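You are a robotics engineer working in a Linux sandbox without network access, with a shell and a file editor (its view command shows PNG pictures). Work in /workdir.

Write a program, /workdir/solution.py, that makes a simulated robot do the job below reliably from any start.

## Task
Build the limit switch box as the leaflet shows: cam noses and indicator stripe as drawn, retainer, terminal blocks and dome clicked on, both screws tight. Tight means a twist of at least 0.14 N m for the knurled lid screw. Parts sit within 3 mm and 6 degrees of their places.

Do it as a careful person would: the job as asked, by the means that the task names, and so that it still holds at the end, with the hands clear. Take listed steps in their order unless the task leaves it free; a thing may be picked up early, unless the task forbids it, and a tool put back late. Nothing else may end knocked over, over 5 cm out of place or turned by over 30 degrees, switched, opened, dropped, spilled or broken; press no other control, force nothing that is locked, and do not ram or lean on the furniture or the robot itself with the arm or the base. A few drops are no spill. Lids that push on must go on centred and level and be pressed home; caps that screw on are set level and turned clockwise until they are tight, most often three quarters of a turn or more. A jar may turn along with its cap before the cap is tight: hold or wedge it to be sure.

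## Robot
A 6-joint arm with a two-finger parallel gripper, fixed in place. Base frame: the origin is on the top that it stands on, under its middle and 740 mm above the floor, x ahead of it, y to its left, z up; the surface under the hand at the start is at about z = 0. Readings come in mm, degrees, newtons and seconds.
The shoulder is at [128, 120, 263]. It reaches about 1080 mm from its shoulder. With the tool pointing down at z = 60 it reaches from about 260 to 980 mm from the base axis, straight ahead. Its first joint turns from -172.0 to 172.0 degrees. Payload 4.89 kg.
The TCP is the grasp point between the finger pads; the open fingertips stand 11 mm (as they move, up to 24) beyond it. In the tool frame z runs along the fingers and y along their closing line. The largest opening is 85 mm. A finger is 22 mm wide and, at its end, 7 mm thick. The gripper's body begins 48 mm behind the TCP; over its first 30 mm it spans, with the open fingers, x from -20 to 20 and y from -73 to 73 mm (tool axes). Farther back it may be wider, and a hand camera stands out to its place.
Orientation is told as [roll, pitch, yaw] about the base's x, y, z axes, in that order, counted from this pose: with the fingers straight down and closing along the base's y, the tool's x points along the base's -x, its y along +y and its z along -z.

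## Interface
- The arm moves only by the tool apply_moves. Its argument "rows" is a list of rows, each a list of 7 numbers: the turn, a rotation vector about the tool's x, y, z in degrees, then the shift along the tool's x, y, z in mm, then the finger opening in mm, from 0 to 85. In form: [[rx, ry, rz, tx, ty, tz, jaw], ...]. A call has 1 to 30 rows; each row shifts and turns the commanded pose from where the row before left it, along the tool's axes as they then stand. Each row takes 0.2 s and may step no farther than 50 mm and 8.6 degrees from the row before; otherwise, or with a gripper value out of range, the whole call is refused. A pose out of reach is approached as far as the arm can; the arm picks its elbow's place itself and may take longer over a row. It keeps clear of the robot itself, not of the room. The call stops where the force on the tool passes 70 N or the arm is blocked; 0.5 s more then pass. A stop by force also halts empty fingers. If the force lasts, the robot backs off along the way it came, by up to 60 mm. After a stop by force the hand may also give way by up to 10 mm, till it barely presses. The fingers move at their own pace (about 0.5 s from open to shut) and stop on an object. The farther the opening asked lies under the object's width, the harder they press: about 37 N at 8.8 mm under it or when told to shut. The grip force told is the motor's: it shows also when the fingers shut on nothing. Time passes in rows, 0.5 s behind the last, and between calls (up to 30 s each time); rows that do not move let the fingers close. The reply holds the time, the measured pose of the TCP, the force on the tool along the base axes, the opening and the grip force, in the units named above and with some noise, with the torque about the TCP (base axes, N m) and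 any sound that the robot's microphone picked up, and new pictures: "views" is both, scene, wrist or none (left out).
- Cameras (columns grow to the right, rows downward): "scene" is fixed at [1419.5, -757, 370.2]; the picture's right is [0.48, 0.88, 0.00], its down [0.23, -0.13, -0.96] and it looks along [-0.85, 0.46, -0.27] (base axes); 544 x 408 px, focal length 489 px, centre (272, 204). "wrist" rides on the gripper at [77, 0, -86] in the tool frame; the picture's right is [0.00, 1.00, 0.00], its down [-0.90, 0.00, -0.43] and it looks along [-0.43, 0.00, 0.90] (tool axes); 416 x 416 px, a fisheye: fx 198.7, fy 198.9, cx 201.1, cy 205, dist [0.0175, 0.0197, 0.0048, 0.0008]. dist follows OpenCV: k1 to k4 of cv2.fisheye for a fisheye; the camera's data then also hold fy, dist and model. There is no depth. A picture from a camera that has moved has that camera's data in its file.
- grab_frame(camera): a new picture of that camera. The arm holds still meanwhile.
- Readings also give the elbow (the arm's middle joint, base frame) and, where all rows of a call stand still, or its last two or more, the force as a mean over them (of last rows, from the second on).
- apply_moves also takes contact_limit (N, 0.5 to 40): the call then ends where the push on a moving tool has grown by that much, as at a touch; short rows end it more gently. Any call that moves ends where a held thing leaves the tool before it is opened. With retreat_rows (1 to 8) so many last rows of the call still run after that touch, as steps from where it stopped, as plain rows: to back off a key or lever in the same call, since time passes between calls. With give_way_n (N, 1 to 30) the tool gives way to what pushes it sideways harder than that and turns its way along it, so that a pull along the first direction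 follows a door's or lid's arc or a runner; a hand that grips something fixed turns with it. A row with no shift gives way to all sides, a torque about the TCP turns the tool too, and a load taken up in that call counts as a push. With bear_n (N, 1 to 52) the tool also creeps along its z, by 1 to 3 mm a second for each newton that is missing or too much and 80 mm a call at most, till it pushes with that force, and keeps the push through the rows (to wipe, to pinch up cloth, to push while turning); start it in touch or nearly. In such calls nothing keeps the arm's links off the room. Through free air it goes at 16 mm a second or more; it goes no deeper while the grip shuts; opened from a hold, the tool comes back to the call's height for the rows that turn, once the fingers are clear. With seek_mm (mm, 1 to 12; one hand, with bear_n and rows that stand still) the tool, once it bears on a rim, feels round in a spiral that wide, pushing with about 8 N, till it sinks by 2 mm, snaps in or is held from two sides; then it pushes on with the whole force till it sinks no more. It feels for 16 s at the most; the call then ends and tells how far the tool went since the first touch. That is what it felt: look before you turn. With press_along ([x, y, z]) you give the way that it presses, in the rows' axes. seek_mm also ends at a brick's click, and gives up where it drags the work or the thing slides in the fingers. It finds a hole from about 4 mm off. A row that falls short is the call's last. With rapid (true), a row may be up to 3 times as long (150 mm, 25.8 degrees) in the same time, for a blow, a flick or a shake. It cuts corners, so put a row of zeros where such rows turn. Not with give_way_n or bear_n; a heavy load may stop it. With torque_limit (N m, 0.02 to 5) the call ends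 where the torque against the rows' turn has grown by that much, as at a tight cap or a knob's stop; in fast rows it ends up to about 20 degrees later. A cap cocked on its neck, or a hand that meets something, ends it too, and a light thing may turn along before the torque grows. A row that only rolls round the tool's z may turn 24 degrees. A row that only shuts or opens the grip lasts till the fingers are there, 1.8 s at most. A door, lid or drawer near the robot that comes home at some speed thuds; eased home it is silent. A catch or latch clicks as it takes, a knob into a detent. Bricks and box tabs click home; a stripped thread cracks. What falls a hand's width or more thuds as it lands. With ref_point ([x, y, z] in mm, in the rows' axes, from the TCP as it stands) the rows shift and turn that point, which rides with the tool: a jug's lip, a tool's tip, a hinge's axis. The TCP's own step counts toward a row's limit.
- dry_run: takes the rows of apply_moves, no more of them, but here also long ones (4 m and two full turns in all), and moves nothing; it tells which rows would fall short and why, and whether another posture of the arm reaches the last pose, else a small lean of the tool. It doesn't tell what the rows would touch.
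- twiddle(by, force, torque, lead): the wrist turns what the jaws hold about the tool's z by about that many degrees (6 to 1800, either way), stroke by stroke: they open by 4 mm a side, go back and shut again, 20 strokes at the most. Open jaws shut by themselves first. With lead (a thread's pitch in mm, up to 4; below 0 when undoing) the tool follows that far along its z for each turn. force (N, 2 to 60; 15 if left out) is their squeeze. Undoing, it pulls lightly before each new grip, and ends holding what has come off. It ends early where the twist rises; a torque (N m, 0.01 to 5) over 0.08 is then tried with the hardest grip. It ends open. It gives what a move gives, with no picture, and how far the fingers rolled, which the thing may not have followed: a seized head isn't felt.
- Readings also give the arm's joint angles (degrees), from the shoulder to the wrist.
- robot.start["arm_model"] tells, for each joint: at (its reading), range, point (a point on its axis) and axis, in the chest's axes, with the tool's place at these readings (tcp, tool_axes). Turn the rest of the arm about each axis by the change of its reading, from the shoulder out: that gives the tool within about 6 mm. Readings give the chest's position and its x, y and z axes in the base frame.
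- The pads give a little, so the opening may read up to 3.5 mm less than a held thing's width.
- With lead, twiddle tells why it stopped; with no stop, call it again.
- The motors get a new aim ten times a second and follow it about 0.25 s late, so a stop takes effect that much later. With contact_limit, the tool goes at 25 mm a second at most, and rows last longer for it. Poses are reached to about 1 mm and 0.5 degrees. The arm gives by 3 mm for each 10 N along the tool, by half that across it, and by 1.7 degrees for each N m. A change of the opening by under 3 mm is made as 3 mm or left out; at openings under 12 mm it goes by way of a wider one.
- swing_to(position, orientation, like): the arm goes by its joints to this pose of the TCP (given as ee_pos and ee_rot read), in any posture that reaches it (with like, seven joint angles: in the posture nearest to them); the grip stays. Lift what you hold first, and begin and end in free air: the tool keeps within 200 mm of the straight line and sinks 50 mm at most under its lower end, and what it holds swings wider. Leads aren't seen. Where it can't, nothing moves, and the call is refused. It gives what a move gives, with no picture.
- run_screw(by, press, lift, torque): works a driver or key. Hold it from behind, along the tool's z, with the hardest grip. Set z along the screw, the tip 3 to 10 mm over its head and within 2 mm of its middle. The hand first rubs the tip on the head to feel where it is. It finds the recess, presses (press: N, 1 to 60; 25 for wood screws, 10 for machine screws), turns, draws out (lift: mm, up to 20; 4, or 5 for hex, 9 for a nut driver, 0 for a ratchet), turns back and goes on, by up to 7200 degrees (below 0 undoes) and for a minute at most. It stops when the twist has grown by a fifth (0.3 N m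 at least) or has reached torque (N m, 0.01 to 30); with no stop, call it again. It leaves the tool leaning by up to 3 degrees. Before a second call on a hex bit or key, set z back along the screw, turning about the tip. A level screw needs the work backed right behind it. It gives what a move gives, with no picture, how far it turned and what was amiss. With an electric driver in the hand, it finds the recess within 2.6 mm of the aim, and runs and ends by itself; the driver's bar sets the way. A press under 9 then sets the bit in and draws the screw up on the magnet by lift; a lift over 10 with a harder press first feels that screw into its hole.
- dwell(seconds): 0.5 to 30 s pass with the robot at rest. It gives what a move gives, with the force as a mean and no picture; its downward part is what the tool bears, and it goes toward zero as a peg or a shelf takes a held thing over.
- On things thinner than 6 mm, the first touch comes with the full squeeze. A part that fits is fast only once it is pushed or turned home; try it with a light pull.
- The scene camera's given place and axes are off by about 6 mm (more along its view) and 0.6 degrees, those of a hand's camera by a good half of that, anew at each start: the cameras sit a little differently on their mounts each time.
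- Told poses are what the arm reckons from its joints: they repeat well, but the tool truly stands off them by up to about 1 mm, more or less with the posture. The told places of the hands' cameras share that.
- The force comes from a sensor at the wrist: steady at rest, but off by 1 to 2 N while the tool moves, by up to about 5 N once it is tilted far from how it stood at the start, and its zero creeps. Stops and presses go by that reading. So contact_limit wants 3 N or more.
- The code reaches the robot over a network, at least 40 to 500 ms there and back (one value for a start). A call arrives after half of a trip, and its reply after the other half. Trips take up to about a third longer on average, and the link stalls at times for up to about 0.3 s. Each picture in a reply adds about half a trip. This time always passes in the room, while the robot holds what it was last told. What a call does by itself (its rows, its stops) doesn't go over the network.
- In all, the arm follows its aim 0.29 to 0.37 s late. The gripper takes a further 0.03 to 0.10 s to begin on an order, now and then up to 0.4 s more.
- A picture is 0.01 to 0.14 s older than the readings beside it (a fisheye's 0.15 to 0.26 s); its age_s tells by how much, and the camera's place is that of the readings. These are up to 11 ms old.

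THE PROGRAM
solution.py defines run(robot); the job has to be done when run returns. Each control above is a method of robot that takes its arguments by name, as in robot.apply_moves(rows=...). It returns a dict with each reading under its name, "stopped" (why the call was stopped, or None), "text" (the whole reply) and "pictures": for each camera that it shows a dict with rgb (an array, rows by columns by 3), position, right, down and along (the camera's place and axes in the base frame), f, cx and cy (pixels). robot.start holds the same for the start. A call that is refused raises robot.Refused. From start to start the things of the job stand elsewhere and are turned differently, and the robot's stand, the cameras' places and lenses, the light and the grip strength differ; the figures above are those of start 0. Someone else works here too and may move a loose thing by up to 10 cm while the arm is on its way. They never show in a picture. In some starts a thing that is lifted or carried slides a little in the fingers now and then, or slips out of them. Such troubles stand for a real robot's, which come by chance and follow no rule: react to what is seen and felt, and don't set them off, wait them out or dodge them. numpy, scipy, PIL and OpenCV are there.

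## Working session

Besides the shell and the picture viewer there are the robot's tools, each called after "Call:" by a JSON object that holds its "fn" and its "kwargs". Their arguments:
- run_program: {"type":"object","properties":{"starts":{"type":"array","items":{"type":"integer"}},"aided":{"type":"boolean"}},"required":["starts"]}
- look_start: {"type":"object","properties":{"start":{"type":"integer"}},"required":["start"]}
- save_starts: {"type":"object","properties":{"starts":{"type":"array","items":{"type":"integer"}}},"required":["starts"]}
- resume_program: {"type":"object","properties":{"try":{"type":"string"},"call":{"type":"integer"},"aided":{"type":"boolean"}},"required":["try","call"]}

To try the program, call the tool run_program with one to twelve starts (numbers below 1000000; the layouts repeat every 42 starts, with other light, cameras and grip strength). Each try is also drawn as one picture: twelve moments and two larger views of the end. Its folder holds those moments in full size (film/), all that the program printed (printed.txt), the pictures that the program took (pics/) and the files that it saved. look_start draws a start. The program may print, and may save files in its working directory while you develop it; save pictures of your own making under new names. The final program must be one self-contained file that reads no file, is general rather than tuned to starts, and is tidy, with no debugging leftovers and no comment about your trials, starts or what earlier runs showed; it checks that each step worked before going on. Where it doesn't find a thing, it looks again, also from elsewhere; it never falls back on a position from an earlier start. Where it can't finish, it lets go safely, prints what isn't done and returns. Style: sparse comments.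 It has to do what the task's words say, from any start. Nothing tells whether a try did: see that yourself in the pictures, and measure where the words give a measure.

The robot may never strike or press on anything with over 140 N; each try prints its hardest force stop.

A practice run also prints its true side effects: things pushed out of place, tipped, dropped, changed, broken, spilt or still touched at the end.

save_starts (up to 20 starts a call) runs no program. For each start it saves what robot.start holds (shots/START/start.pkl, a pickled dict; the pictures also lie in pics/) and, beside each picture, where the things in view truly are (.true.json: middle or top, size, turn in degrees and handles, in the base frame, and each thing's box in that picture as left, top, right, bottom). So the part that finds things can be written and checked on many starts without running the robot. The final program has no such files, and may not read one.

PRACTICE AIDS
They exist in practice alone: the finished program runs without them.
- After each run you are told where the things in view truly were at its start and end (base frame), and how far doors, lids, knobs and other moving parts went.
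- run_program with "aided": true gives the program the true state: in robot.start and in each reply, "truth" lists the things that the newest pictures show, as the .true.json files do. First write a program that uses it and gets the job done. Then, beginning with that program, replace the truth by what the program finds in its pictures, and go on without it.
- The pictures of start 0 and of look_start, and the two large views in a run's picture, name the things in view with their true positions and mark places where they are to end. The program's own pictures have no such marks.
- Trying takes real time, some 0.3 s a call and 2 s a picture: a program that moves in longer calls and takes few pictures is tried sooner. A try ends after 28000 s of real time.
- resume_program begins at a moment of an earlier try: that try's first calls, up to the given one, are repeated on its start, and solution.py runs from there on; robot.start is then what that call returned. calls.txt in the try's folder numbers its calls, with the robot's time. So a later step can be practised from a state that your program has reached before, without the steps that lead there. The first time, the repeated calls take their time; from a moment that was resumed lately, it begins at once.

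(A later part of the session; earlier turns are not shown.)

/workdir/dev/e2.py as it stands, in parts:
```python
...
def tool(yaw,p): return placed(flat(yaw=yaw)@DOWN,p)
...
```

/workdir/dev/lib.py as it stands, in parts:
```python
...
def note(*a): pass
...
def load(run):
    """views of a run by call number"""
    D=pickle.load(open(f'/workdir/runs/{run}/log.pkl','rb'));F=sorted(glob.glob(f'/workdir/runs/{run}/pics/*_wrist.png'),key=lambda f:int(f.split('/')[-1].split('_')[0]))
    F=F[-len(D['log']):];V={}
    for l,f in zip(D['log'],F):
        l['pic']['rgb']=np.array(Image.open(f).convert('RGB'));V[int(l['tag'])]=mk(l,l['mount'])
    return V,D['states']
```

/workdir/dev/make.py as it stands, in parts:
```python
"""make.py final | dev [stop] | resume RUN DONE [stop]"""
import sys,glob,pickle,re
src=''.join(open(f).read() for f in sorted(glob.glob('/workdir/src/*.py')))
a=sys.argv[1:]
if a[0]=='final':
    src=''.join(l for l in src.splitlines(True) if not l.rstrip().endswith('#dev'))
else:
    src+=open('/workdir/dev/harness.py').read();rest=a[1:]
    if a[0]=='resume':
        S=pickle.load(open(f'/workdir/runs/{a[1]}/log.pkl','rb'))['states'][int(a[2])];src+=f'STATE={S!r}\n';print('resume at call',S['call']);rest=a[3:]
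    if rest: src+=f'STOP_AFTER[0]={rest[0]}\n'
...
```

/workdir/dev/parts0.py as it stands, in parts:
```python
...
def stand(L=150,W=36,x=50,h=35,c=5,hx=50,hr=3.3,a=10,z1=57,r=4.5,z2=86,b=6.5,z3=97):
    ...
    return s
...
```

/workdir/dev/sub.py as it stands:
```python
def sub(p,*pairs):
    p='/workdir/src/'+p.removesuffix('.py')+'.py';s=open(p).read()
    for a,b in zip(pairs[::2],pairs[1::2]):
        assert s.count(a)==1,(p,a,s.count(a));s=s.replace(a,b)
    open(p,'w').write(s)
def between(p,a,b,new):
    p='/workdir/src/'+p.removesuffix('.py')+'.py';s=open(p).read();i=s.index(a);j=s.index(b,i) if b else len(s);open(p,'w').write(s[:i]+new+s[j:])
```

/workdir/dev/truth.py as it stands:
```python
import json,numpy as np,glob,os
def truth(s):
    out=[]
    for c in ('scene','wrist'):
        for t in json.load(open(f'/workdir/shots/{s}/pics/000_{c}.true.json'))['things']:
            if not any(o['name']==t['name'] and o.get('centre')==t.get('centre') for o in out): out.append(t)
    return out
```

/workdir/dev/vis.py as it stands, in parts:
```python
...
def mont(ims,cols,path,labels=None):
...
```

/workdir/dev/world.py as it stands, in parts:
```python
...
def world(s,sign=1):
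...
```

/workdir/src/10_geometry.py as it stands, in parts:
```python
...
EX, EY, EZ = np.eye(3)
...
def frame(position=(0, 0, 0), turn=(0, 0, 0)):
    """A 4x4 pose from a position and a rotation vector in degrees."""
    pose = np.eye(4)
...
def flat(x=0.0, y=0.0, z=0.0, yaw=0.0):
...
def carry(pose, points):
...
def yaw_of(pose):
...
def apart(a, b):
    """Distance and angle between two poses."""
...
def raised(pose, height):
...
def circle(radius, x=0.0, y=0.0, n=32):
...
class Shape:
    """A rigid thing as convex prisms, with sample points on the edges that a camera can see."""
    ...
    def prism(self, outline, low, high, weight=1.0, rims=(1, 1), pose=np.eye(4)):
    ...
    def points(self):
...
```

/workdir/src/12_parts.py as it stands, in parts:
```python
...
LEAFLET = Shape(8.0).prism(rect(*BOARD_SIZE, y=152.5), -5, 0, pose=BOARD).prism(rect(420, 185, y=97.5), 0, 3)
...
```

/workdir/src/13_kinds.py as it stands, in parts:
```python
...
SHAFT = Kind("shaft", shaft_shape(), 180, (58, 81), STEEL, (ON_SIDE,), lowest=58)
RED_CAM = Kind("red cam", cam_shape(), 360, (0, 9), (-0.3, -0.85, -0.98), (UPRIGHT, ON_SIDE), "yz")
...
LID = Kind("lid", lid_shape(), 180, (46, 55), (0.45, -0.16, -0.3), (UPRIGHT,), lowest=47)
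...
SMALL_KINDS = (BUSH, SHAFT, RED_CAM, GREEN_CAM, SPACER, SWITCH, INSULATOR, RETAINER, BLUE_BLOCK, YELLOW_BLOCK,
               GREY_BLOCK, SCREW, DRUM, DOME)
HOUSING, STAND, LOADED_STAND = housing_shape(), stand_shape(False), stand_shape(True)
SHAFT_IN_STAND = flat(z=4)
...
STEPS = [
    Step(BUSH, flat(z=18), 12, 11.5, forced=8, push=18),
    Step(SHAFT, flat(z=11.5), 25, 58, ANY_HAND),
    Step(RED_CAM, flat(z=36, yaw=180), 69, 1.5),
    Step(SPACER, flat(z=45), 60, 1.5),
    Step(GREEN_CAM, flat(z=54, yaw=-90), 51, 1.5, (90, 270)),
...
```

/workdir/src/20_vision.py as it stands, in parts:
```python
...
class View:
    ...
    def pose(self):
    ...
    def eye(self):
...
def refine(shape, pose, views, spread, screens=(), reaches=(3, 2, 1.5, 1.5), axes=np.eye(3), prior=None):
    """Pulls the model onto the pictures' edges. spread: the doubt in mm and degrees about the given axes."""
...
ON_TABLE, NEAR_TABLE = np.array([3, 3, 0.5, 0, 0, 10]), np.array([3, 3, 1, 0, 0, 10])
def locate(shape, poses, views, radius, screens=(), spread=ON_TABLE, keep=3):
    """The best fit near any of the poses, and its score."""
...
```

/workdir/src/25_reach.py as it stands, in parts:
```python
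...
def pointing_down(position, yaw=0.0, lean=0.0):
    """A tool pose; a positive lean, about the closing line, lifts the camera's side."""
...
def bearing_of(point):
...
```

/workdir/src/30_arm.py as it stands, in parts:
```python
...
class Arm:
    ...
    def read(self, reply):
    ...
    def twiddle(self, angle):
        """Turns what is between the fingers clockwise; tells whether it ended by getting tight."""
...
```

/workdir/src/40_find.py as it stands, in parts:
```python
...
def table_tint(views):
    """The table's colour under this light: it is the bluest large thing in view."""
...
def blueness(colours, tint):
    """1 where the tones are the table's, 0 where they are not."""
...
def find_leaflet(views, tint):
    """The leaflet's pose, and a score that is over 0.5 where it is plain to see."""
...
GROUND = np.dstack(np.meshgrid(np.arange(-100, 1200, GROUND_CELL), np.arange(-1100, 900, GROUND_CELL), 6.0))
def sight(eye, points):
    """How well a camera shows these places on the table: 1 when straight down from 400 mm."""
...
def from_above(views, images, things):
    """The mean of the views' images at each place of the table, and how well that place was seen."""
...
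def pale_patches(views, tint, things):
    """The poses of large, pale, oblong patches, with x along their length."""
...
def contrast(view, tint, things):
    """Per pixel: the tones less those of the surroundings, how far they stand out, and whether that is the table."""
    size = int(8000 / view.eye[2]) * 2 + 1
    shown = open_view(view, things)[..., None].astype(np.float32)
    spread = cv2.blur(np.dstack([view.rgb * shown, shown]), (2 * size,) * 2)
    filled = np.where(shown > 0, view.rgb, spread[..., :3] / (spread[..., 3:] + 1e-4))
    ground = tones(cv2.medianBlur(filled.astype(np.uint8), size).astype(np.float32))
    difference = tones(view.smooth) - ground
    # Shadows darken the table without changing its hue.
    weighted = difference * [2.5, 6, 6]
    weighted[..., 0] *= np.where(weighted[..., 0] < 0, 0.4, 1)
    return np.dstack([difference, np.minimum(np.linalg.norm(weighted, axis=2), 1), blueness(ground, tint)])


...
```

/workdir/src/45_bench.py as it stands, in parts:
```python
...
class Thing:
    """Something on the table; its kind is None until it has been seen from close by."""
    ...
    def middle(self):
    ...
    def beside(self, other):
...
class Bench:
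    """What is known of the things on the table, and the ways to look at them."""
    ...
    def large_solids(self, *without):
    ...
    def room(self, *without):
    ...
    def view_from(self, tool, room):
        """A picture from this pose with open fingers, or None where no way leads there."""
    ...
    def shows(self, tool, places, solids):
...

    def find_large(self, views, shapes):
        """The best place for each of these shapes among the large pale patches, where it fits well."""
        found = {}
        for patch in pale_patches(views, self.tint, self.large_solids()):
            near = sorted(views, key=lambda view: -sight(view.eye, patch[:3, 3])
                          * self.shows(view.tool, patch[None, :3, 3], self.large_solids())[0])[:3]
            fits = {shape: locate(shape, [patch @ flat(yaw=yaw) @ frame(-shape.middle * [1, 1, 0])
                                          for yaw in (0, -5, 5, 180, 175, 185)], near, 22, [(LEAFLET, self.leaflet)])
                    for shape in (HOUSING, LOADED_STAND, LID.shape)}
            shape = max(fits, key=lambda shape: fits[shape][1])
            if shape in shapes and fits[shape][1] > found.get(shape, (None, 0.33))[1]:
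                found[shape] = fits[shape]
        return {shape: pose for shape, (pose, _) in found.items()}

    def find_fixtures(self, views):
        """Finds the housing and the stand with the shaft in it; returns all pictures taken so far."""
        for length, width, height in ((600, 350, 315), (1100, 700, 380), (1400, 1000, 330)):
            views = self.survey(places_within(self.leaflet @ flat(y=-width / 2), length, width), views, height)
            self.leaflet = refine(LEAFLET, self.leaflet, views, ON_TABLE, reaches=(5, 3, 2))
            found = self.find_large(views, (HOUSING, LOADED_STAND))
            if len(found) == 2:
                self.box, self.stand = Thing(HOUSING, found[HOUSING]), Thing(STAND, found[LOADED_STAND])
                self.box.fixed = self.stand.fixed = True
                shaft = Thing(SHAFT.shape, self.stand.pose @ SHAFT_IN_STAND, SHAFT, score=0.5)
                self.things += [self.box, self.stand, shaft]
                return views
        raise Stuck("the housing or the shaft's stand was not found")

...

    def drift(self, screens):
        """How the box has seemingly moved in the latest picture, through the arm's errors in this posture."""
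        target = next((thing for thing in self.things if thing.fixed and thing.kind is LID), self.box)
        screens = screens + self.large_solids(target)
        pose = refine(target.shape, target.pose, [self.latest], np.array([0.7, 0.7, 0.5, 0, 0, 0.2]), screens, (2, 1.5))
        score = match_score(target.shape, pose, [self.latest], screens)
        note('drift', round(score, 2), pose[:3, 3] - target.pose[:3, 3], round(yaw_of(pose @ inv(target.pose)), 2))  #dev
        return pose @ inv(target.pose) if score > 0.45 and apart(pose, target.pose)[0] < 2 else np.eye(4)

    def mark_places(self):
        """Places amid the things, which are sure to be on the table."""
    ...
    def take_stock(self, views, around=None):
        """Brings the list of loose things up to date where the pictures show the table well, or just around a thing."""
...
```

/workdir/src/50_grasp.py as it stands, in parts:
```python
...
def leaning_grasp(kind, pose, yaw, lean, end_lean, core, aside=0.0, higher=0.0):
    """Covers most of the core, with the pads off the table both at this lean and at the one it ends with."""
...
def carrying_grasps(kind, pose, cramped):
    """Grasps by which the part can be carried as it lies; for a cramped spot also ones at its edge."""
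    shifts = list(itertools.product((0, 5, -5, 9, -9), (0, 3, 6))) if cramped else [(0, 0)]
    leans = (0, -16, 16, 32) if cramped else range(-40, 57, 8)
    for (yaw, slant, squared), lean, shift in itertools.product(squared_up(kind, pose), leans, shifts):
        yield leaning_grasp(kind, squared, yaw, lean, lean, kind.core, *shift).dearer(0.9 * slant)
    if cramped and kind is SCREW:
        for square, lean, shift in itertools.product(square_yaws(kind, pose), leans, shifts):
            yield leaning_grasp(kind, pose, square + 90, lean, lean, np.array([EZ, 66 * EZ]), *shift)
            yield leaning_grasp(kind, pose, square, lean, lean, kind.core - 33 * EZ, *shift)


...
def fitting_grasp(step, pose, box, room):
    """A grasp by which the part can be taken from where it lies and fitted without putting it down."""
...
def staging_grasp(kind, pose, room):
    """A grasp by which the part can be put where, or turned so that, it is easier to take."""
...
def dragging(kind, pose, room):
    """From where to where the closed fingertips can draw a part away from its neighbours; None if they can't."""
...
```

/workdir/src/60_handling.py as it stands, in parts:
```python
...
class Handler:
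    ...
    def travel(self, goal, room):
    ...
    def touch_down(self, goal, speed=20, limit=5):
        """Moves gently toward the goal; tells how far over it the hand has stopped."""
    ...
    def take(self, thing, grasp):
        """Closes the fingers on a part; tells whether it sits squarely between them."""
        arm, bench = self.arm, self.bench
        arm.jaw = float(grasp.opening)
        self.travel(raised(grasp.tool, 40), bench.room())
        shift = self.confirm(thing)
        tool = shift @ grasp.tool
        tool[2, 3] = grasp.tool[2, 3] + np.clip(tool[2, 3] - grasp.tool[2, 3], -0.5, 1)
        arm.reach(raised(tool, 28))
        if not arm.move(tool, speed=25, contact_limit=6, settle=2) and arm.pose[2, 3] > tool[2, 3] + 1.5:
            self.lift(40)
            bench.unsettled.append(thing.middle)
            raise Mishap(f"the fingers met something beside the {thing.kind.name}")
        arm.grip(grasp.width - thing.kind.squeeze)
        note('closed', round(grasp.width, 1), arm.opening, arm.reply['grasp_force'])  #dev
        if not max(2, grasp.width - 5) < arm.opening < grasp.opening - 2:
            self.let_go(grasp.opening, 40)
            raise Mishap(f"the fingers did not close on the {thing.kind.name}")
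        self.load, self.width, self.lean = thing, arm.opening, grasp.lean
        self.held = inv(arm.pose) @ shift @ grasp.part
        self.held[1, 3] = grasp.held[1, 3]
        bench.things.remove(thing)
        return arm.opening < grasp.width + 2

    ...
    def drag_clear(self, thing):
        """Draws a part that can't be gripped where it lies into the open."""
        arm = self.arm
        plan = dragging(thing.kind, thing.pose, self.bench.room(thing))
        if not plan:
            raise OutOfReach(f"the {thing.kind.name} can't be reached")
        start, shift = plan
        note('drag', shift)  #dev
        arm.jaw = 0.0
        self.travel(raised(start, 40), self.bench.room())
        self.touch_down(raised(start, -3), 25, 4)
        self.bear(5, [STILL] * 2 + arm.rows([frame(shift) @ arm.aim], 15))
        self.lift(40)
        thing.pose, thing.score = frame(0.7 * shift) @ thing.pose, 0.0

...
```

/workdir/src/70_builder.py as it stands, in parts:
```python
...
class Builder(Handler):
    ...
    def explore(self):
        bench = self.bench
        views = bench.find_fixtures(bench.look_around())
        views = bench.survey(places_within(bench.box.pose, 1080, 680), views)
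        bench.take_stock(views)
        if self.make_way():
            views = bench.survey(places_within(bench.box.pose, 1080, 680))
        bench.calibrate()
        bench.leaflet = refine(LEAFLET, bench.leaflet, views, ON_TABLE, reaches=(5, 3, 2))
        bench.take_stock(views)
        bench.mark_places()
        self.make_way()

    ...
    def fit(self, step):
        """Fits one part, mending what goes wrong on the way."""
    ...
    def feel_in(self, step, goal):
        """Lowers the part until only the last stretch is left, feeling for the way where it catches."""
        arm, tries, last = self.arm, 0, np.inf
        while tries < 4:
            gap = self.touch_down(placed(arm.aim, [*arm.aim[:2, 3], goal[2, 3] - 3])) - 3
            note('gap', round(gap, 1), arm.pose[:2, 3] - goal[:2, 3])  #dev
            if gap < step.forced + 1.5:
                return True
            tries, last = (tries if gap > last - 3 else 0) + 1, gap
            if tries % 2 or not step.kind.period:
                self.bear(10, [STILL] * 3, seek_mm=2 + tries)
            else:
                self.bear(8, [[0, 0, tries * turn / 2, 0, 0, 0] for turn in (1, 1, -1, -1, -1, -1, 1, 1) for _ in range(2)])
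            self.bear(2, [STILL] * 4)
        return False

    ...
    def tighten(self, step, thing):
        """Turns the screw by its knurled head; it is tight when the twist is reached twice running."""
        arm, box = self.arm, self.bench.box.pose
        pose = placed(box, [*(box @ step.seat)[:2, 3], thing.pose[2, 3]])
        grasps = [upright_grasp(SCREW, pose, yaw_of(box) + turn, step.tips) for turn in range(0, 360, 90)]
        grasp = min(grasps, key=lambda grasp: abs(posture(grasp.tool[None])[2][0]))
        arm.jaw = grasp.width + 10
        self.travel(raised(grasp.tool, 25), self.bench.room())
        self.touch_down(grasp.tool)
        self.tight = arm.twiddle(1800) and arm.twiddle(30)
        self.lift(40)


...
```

View /workdir/v/a.jpg

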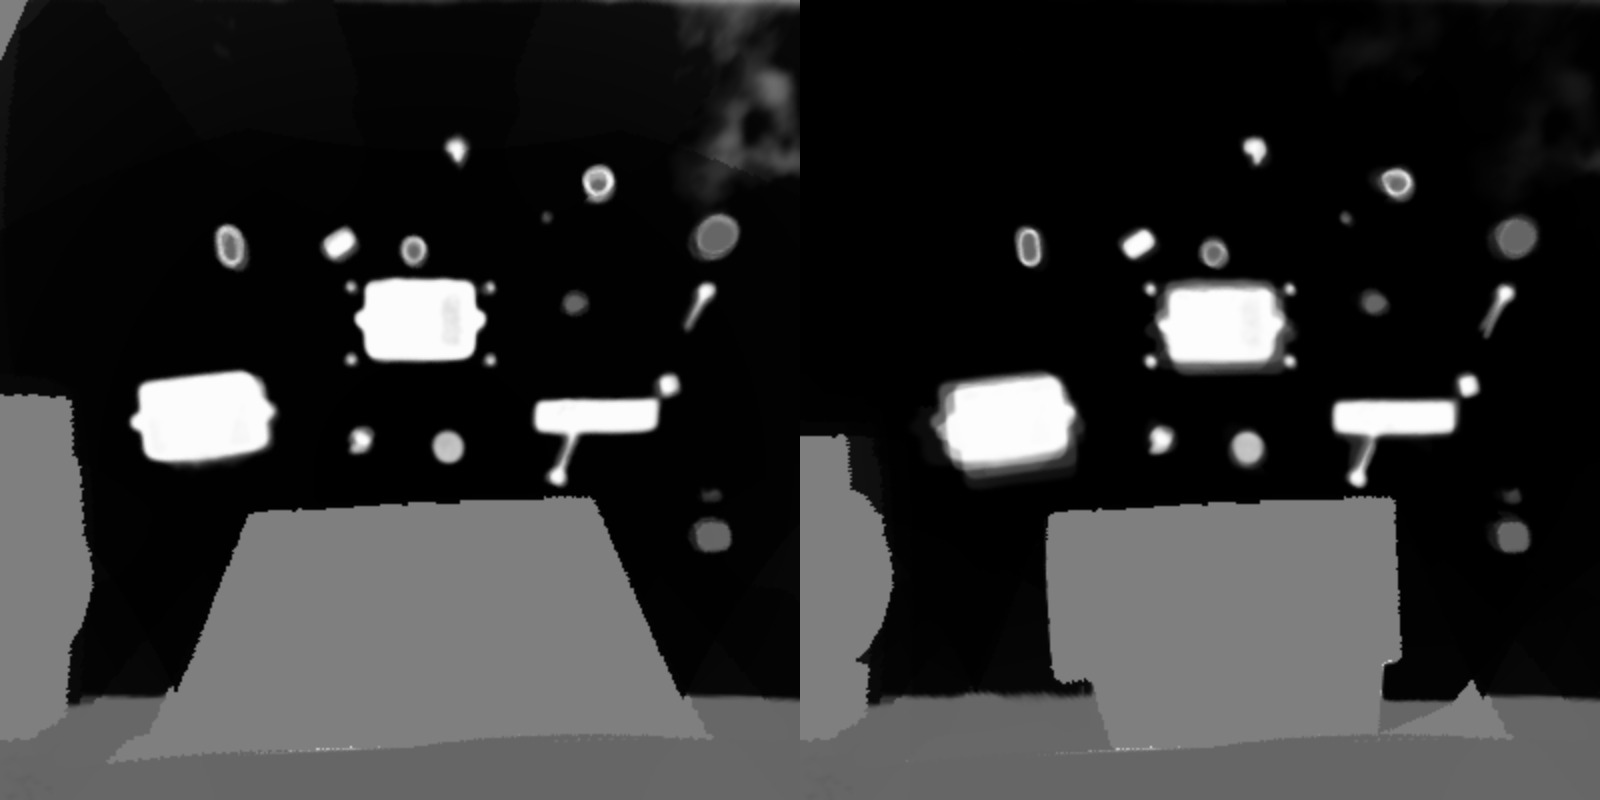

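```bash
cd /workdir; cat > /tmp/a.py <<'E'
exec(open('/workdir/dev/lib.py').read());exec(open('/workdir/dev/world.py').read())
for run in ('020_start0','020_start10','020_start20','020_start34'):
    V,S=load(run);vs=list(V.values())[:8]
    for v in vs: v.mount=np.eye(4)
    vs=[v for v in vs if v.tool[2,3]>300]
    t=table_tint(vs[:3]);L,s=find_leaflet(vs[:3],t)
    b=Bench(None);b.leaflet=L;b.tint=t;b.latest=vs[2];views=vs
    for patch in pale_patches(views,t,b.large_solids()):
        near = sorted(views, key=lambda view: -sight(view.eye, patch[:3, 3])* b.shows(view.tool, patch[None, :3, 3], b.large_solids())[0])[:2]
        fits = [[round(float(locate(shape, [patch @ flat(yaw=yaw) @ frame(-shape.middle * [1, 1, 0]) for yaw in (0, -5, 5, 180, 175, 185)], [v], 22, [(LEAFLET, L)])[1]),2) for v in near] for shape in (HOUSING, LOADED_STAND, LID.shape)]
        print(run,patch[:2,3],[(v.tag,round(v.eye[2])) for v in near],fits)
E
python3 /tmp/a.py; bash dev/brief.sh 020_start34; grep -n "found\|examine\|way" runs/020_start34/trace.txt | tail -12
```

```text
020_start0 [ 552.5 -320. ] [('16', 466), ('14', 466)] [[0.49, 0.46], [0.31, 0.3], [0.53, 0.44]]
020_start0 [ 283.65 -199.52] [('16', 466), ('18', 466)] [[0.23, 0.31], [0.36, 0.24], [0.76, 0.68]]
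020_start0 [ 767.51 -204.67] [('14', 466), ('8', 576)] [[0.14, 0.14], [0.38, 0.21], [0.15, 0.13]]
020_start10 [512.12  12.48] [('3', 576), ('8', 576)] [[0.24, 0.25], [0.32, 0.32], [0.75, 0.78]]
020_start10 [617.5 165. ] [('19', 402), ('17', 401)] [[0.71, 0.57], [0.28, 0.33], [0.5, 0.44]]
020_start10 [690.46 396.85] [('19', 402), ('17', 401)] [[0.14, 0.16], [0.49, 0.53], [0.22, 0.17]]
020_start20 [ 492.5 -330. ] [('17', 401), ('19', 401)] [[0.74, 0.69], [0.33, 0.38], [0.46, 0.53]]
020_start20 [ 239.78 -288.38] [('17', 401), ('12', 687)] [[0.25, 0.32], [0.34, 0.48], [0.81, 0.79]]
020_start20 [ 720.   -206.25] [('19', 401), ('17', 401)] [[0.13, 0.15], [0.52, 0.51], [0.17, 0.13]]
020_start34 [ 447.38 -613.38] [('19', 401), ('14', 685)] [[0.39, 0.45], [0.32, 0.46], [0.68, 0.72]]
020_start34 [ 500.   -376.25] [('17', 401), ('19', 401)] [[0.65, 0.64], [0.42, 0.29], [0.41, 0.4]]
020_start34 [ 718.75 -256.25] [('17', 401), ('19', 401)] [[0.15, 0.13], [0.52, 0.52], [0.15, 0.16]]
# 33 way [(20, 0, 5), (180, 0, 5)]
# 37 leaflet 2 0.46 [ 3.8 -5.9 -2.8] -0.1
# 40 leaflet held 2.9 [-0.5  1.1  0.4]
# 50 leaflet 2 0.42 [ 0.2 -0.2 -1.1] 0.9
# 152 MISHAP the red cam can't be reached
# 156 MISHAP the red cam can't be reached
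# 160 MISHAP the red cam can't be reached
# 165 leaflet 2 0.65 [ 0.2 -1.1 -1.5] -0.1
# 168 leaflet held 2.9 [-0.5  0.7  1.1]
# 178 leaflet 2 0.69 [ 2.3  1.4 -0.9] 0.1
190:# 152 examine [ 458.8 -307.5   12. ] {red cam:(0.7 0.7)}
191:# 152 found red cam [ 470.8 -300.7   -0.9] 29 0 0.7
192:# 152 way []
194:# 152 way []
199:# 156 examine [ 473.1 -299.4    3.6] {red cam:(0.74 0.74)}
200:# 156 found red cam [ 470.8 -300.7   -0.3] 30 0 0.74
201:# 156 way []
203:# 156 way []
208:# 160 examine [ 473.1 -299.4    4.2] {red cam:(0.75 0.75)}
209:# 160 found red cam [ 470.8 -300.7   -0.4] 30 0 0.75
210:# 160 way []
212:# 160 way []
```

```bash
cd /workdir; cat >> dev/lib.py <<'E'
_KINDS={k.name:k for k in (*SMALL_KINDS,LID)}
def bench_of(S):
    B=Bench(None);B.leaflet=np.array(S['leaflet']);B.tint=np.array(S['tint'])
    for k,p,c,f,sc in S['things']:
        kind=_KINDS.get(k) if isinstance(k,str) else None
        t=Thing(kind.shape if kind else HOUSING if k=='box' else STAND if k=='stand' else Shape().prism(np.array(k),0,24,0),np.array(p),kind,None if c is None else np.array(c),f,sc);B.things.append(t)
        if k=='box': B.box=t
        if k=='stand': B.stand=t
    B.mark_places();return B
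def plan_pic(B,room,c,r=200,marks=()):
    h=room.tight;i=((np.array(c[:2])-room.CORNER)/2).astype(int);n=r//2
    im=cv2.applyColorMap(np.clip(h[i[1]-n:i[1]+n,i[0]-n:i[0]+n]*3,0,255).astype(np.uint8),cv2.COLORMAP_TURBO)[...,::-1]
    im=cv2.resize(im,(600,600),interpolation=0)
    for P in marks:
        for p in P: cv2.circle(im,tuple(((p[:2]-c[:2]+r)*300/r).astype(int).tolist()),1,(255,255,255),-1)
    return im[::-1]
E
cat > /tmp/a.py <<'E'
exec(open('/workdir/dev/lib.py').read())
V,S=load('020_start34');B=bench_of(S[2]);P=flat(470.8,-300.7,-.4,30)
for t in B.things: print(t.kind and t.kind.name,t.middle,np.ptp(t.shape.points,axis=0)) if np.linalg.norm(t.middle-P[:3,3])<150 else 0
cam=min(B.things,key=lambda t:np.linalg.norm(t.middle-P[:3,3]));room=B.room(cam)
print(B.leaflet[:3,3],yaw_of(B.leaflet))
print(fitting_grasp(STEPS[2],P,B.box.pose,room),staging_grasp(RED_CAM,P,room),dragging(RED_CAM,P,room))
mont([plan_pic(B,room,P[:3,3],200,[carry(P,RED_CAM.shape.points)]),cv2.resize(V[150].rgb,(600,600)),cv2.resize(V[152].rgb,(600,600))],3,'v/a.jpg')
E
python3 /tmp/a.py
```

```text
None [ 499.97 -370.01   37.92] [189. 105.  59.]
None [ 458.75 -307.5    12.  ] [62.5 40.  24. ]
None [ 453.75 -245.     12.  ] [37.5 40.  24. ]
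None [ 360. -210.   12.] [45. 45. 24.]
bush [ 500.39 -370.55   25.87] [21.4 21.4 18. ]
shaft [ 500.95 -370.28   55.96] [10. 10. 93.]
[564.18 -93.51   2.22] 12.16090495331622
None Grasp(tool=array([[  -0.37,   -0.93,    0.  ,  474.17],
       [  -0.93,    0.37,    0.  , -292.36],
       [  -0.  ,    0.  ,   -1.  ,   25.24],
       [   0.  ,    0.  ,    0.  ,    1.  ]]), part=array([[   0.37,   -0.93,    0.  ,  470.8 ],
       [   0.93,    0.37,    0.  , -300.7 ],
       [   0.  ,    0.  ,    1.  ,   -0.4 ],
       [   0.  ,    0.  ,    0.  ,    1.  ]]), width=np.float64(22.79999923706055), cost=np.float64(115.71393939393938), lean=0, end_lean=0, opening=29) (array([[  -1.  ,    0.  ,    0.  ,  470.53],
       [   0.  ,    1.  ,    0.  , -300.86],
       [  -0.  ,    0.  ,   -1.  ,   32.78],
       [   0.  ,    0.  ,    0.  ,    1.  ]]), array([27., 18.,  0.]))
```

View /workdir/v/a.jpg

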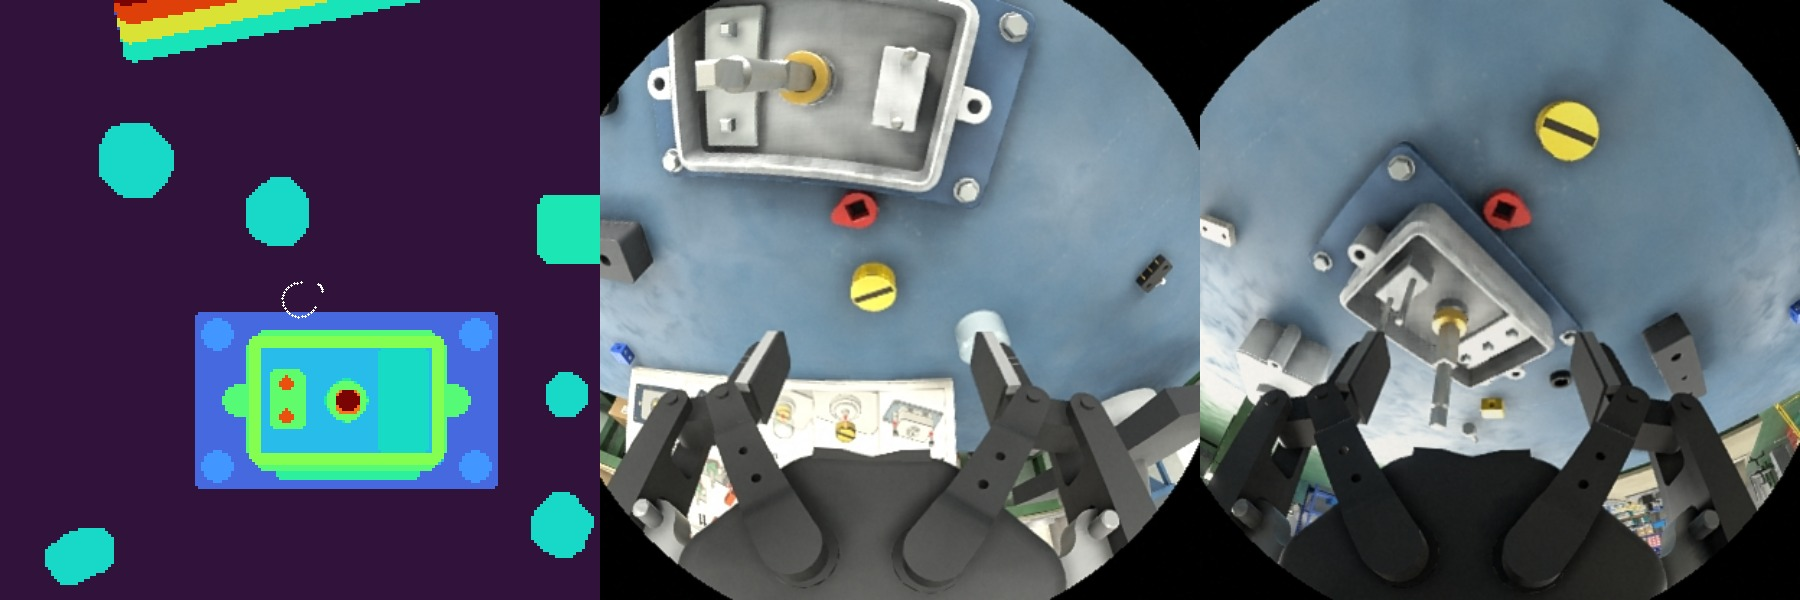

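```bash
cd /workdir; cat > /tmp/a.py <<'E'
exec(open('/workdir/dev/lib.py').read())
V,S=load('020_start34');B=bench_of(S[2]);P=flat(470.8,-300.7,-.4,30)
cam=min(B.things,key=lambda t:np.linalg.norm(t.middle-P[:3,3]));cam.kind=RED_CAM;cam.shape=RED_CAM.shape;cam.pose=P
views=[V[150],V[152]];B.take_stock(views,around=cam)
for t in B.things: print(t.kind and t.kind.name,t.middle,np.ptp(t.shape.points,axis=0),t.colour) if np.linalg.norm(t.middle-P[:3,3])<150 else 0
room=B.room(cam)
masked=B.large_solids(cam)+[(cam.shape,cam.pose)]
image,seen=from_above(views,[contrast(v,B.tint,masked) for v in views],masked)
i=((P[:2,3]-GROUND[0,0,:2])/2.5).astype(int);c=image[i[1]-80:i[1]+80,i[0]-80:i[0]+80,3][::-1]
mont([plan_pic(B,room,P[:3,3],200,[carry(P,RED_CAM.shape.points)]),cv2.resize(c*255,(600,600))],3,'v/a.jpg')
E
python3 /tmp/a.py
```

```text
None [ 499.97 -370.01   37.92] [189. 105.  59.] None
red cam [ 473.14 -299.35    4.1 ] [28.2 22.8  9. ] [-0.31 -0.83 -0.94]
None [ 453.75 -245.     12.  ] [37.5 40.  24. ] [ 0.15 -0.25 -1.18]
None [ 360. -210.   12.] [45. 45. 24.] [ 0.36 -0.13 -0.24]
bush [ 500.39 -370.55   25.87] [21.4 21.4 18. ] None
shaft [ 500.95 -370.28   55.96] [10. 10. 93.] None
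None [ 488.75 -336.25   12.  ] [127.5  47.5  24. ] [-0.53  0.03  0.11]
```

View /workdir/v/a.jpg

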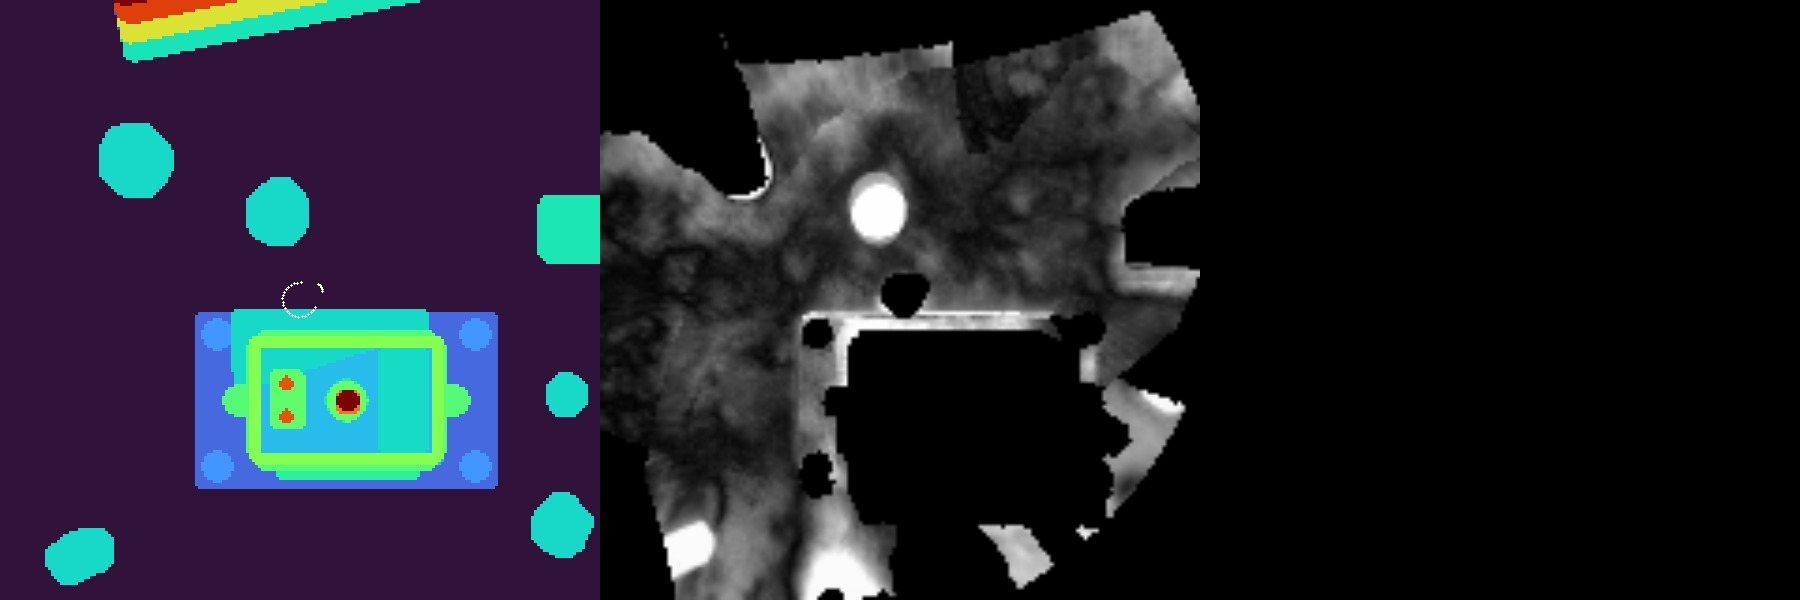

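```bash
cd /workdir; cat > /tmp/e.py <<'E'
exec(open('/workdir/dev/sub.py').read())
sub('40_find','''    # Shadows darken the table without changing its hue.
    weighted = difference * [2.5, 6, 6]
    weighted[..., 0] *= np.where(weighted[..., 0] < 0, 0.4, 1)
    return np.dstack([difference, np.minimum(np.linalg.norm(weighted, axis=2), 1), blueness(ground, tint)])
''','''    light, green, blue = np.moveaxis(difference, -1, 0)
    size = np.linalg.norm([np.maximum(2.5 * light, -light), 6 * green, 6 * blue], axis=0)
    # Shadows and the fixture's plate are darker than the table, and as blue or a little bluer.
    size[(light < -0.15) & (np.abs(green - 0.03) < 0.09) & (np.abs(blue - 0.1) < 0.13)] = 0
    return np.dstack([difference, np.minimum(size, 1), blueness(ground, tint)])
''')
between('45_bench','    def find_large(','    def find_fixtures(','''    def find_large(self, views, shapes):
        """The best place for each of these shapes among the large pale patches, where it fits well."""
        found, room = {}, self.room()
        for patch in pale_patches(views, self.tint, self.large_solids()):
            near = [max(views, key=lambda view: sight(view.eye, patch[:3, 3])
                        * self.shows(view.tool, patch[None, :3, 3], self.large_solids())[0])]
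            for turn in (-20, 70, -110, 160):
                if len(near) < 2:
                    tool = pointing_down(patch[:3, 3] + 190 * EZ, bearing_of(patch[:3, 3]) + turn)
                    near += filter(None, [self.view_from(tool, room)])
            fits = {shape: locate(shape, [patch @ flat(yaw=yaw) @ frame(-shape.middle * [1, 1, 0])
                                          for yaw in (0, -5, 5, 180, 175, 185)], near[-1:], 22, [(LEAFLET, self.leaflet)])
                    for shape in (HOUSING, LOADED_STAND, LID.shape)}
            note('large', patch[:2, 3], len(near), [round(float(fit[1]), 2) for fit in fits.values()])  #dev
            for shape in shapes:
                rating = fits[shape][1] - 0.5 * max(score for other, (_, score) in fits.items() if other is not shape)
                if rating > found.get(shape, (None, 0.17))[1]:
                    found[shape] = fits[shape][0], rating
        return {shape: pose for shape, (pose, _) in found.items()}

''')
sub('45_bench','''            found = self.find_large(views, (HOUSING, LOADED_STAND))
            if len(found) == 2:
                self.box, self.stand = Thing(HOUSING, found[HOUSING]), Thing(STAND, found[LOADED_STAND])
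                self.box.fixed = self.stand.fixed = True
                shaft = Thing(SHAFT.shape, self.stand.pose @ SHAFT_IN_STAND, SHAFT, score=0.5)
                self.things += [self.box, self.stand, shaft]
                return views
''','''            found = self.find_large(views, (HOUSING, LOADED_STAND, LID.shape))
            if HOUSING in found and LOADED_STAND in found:
                self.box, self.stand = Thing(HOUSING, found[HOUSING]), Thing(STAND, found[LOADED_STAND])
                self.box.fixed = self.stand.fixed = True
                shaft = Thing(SHAFT.shape, self.stand.pose @ SHAFT_IN_STAND, SHAFT, score=0.5)
                self.things += [self.box, self.stand, shaft]
                if LID.shape in found and apart(found[LID.shape], self.box.pose)[0] > 60:
                    self.things.append(Thing(LID.shape, found[LID.shape], LID, score=0.5))
                return views
''','''    def drift(self''','''    def update_large(self, views):
        """Corrects the places of the large things, now that the camera's seat is known."""
        self.leaflet = refine(LEAFLET, self.leaflet, views, ON_TABLE, reaches=(5, 3, 2))
        for thing in self.things:
            if thing is self.stand or thing.kind in (LID, SHAFT):
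                near = sorted(views, key=lambda view: -sight(view.eye, thing.middle))[:4]
                before = thing.pose  #dev
                if thing.kind is SHAFT:
                    thing.pose = self.stand.pose @ SHAFT_IN_STAND
                else:
                    thing.pose = refine(thing.shape, thing.pose, near, ON_TABLE, self.large_solids(thing), (4, 3, 2, 2))
                note('update', thing.pose[:3, 3], (thing.pose - before)[:3, 3])  #dev

    def drift(self''')
sub('70_builder','''        bench.leaflet = refine(LEAFLET, bench.leaflet, views, ON_TABLE, reaches=(5, 3, 2))
''','''        bench.update_large(views)
''','if gap < step.forced + 1.5:','if gap < max(step.forced + 1.5, 2.6):','seek_mm=2 + tries','seek_mm=3 + tries',
'self.tight = arm.twiddle(1800) and arm.twiddle(30)','self.tight = (arm.twiddle(1800) or arm.twiddle(1800)) and arm.twiddle(30)')
sub('50_grasp','''            yield leaning_grasp(kind, pose, square + 90, lean, lean, np.array([EZ, 66 * EZ]), *shift)
''','')
sub('60_handling','''        arm = self.arm
        plan = dragging(thing.kind, thing.pose, self.bench.room(thing))
''','''        arm, bench = self.arm, self.bench
        vague = [other for other in bench.things if other.colour is not None and not other.kind]
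        plan = (dragging(thing.kind, thing.pose, bench.room(thing))
                or dragging(thing.kind, thing.pose, bench.room(thing, *vague)))
''','''        self.travel(raised(start, 40), self.bench.room())
        self.touch_down(raised(start, -3), 25, 4)''','''        self.travel(raised(start, 40), bench.room())
        self.touch_down(raised(start, -3), 25, 4)''')
E
python3 /tmp/e.py; cat > /tmp/a.py <<'E'
exec(open('/workdir/dev/lib.py').read());exec(open('/workdir/dev/world.py').read())
for run,s in (('020_start10',10),('020_start20',20),('020_start34',34),('017_start9',9)):
    V,S=load(run);B=bench_of(S[0]);m=np.array(S[0]['mount'])
    vs=[v for c,v in V.items() if c<S[0]['call'] and v.tool[2,3]>300 and (s not in(20,34) or c>50)]
    for v in vs: v.mount=m
    B.things=[t for t in B.things if t.colour is None];B.take_stock(vs)
    W=[t for t in world(s).things if t.kind];sp=[t for t in B.things if t.colour is not None]
    print(run,len(vs),'missed',[t.kind.name for t in W if t.kind not in(LID,SHAFT) and min(t.beside(x) for x in sp)>18],'junk',[(x.middle[:2],x.colour) for x in sp if min(t.beside(x) for t in W)>18], 'sizes',[round(np.ptp(x.shape.points[:,:2],axis=0).max()) for x in sp])
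E
python3 /tmp/a.py
```

```text
020_start10 12 missed [] junk [(array([543.75, 313.75]), array([ 0.41, -0.11, -0.23])), (array([855. , 852.5]), array([-0.28,  0.01, -0.22]))] sizes [38, 45, 42, 40, 52, 52, 28, 30, 40, 32, 48, 22, 30, 42, 32, 130]
020_start20 11 missed [] junk [(array([ 107.5, -252.5]), array([ 0.58, -0.16, -0.31])), (array([ 791.25, -196.25]), array([-0.18, -0.14, -0.22])), (array([1171.25,   16.25]), array([-0.45,  0.15, -0.15])), (array([305. , 162.5]), array([-0.34,  0.15, -0.14])), (array([1043.75,  161.25]), array([-0.12, -0.04, -0.22]))] sizes [70, 32, 30, 42, 30, 38, 38, 28, 42, 65, 20, 35, 40, 12, 32, 40, 62, 80, 92]
020_start34 12 missed [] junk [(array([1171.25, -555.  ]), array([-0.31, -0.02, -0.21])), (array([ 791.25, -248.75]), array([-0.19, -0.16, -0.27])), (array([ 360., -210.]), array([ 0.36, -0.13, -0.24])), (array([767.5 ,  13.75]), array([-0.72, -0.17, -0.42])), (array([1138.75,   71.25]), array([-0.47,  0.15, -0.13])), (array([1062.5,   95. ]), array([-0.62,  0.13, -0.17]))] sizes [40, 105, 30, 58, 42, 55, 28, 40, 38, 32, 22, 38, 32, 40, 28, 45, 32, 28, 118, 15]
017_start9 11 missed [] junk [(array([ 221.25, -180.  ]), array([ 0.38, -0.11, -0.24])), (array([523.75,  88.75]), array([-0.59, -0.05, -0.08])), (array([603.75, 507.5 ]), array([-0.61, -0.16, -0.34]))] sizes [42, 42, 52, 40, 40, 30, 30, 70, 68, 32, 22, 60, 38, 30, 38, 45, 48]
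```

```bash
cd /workdir; python3 dev/make.py dev
```

```text
(no output)
```

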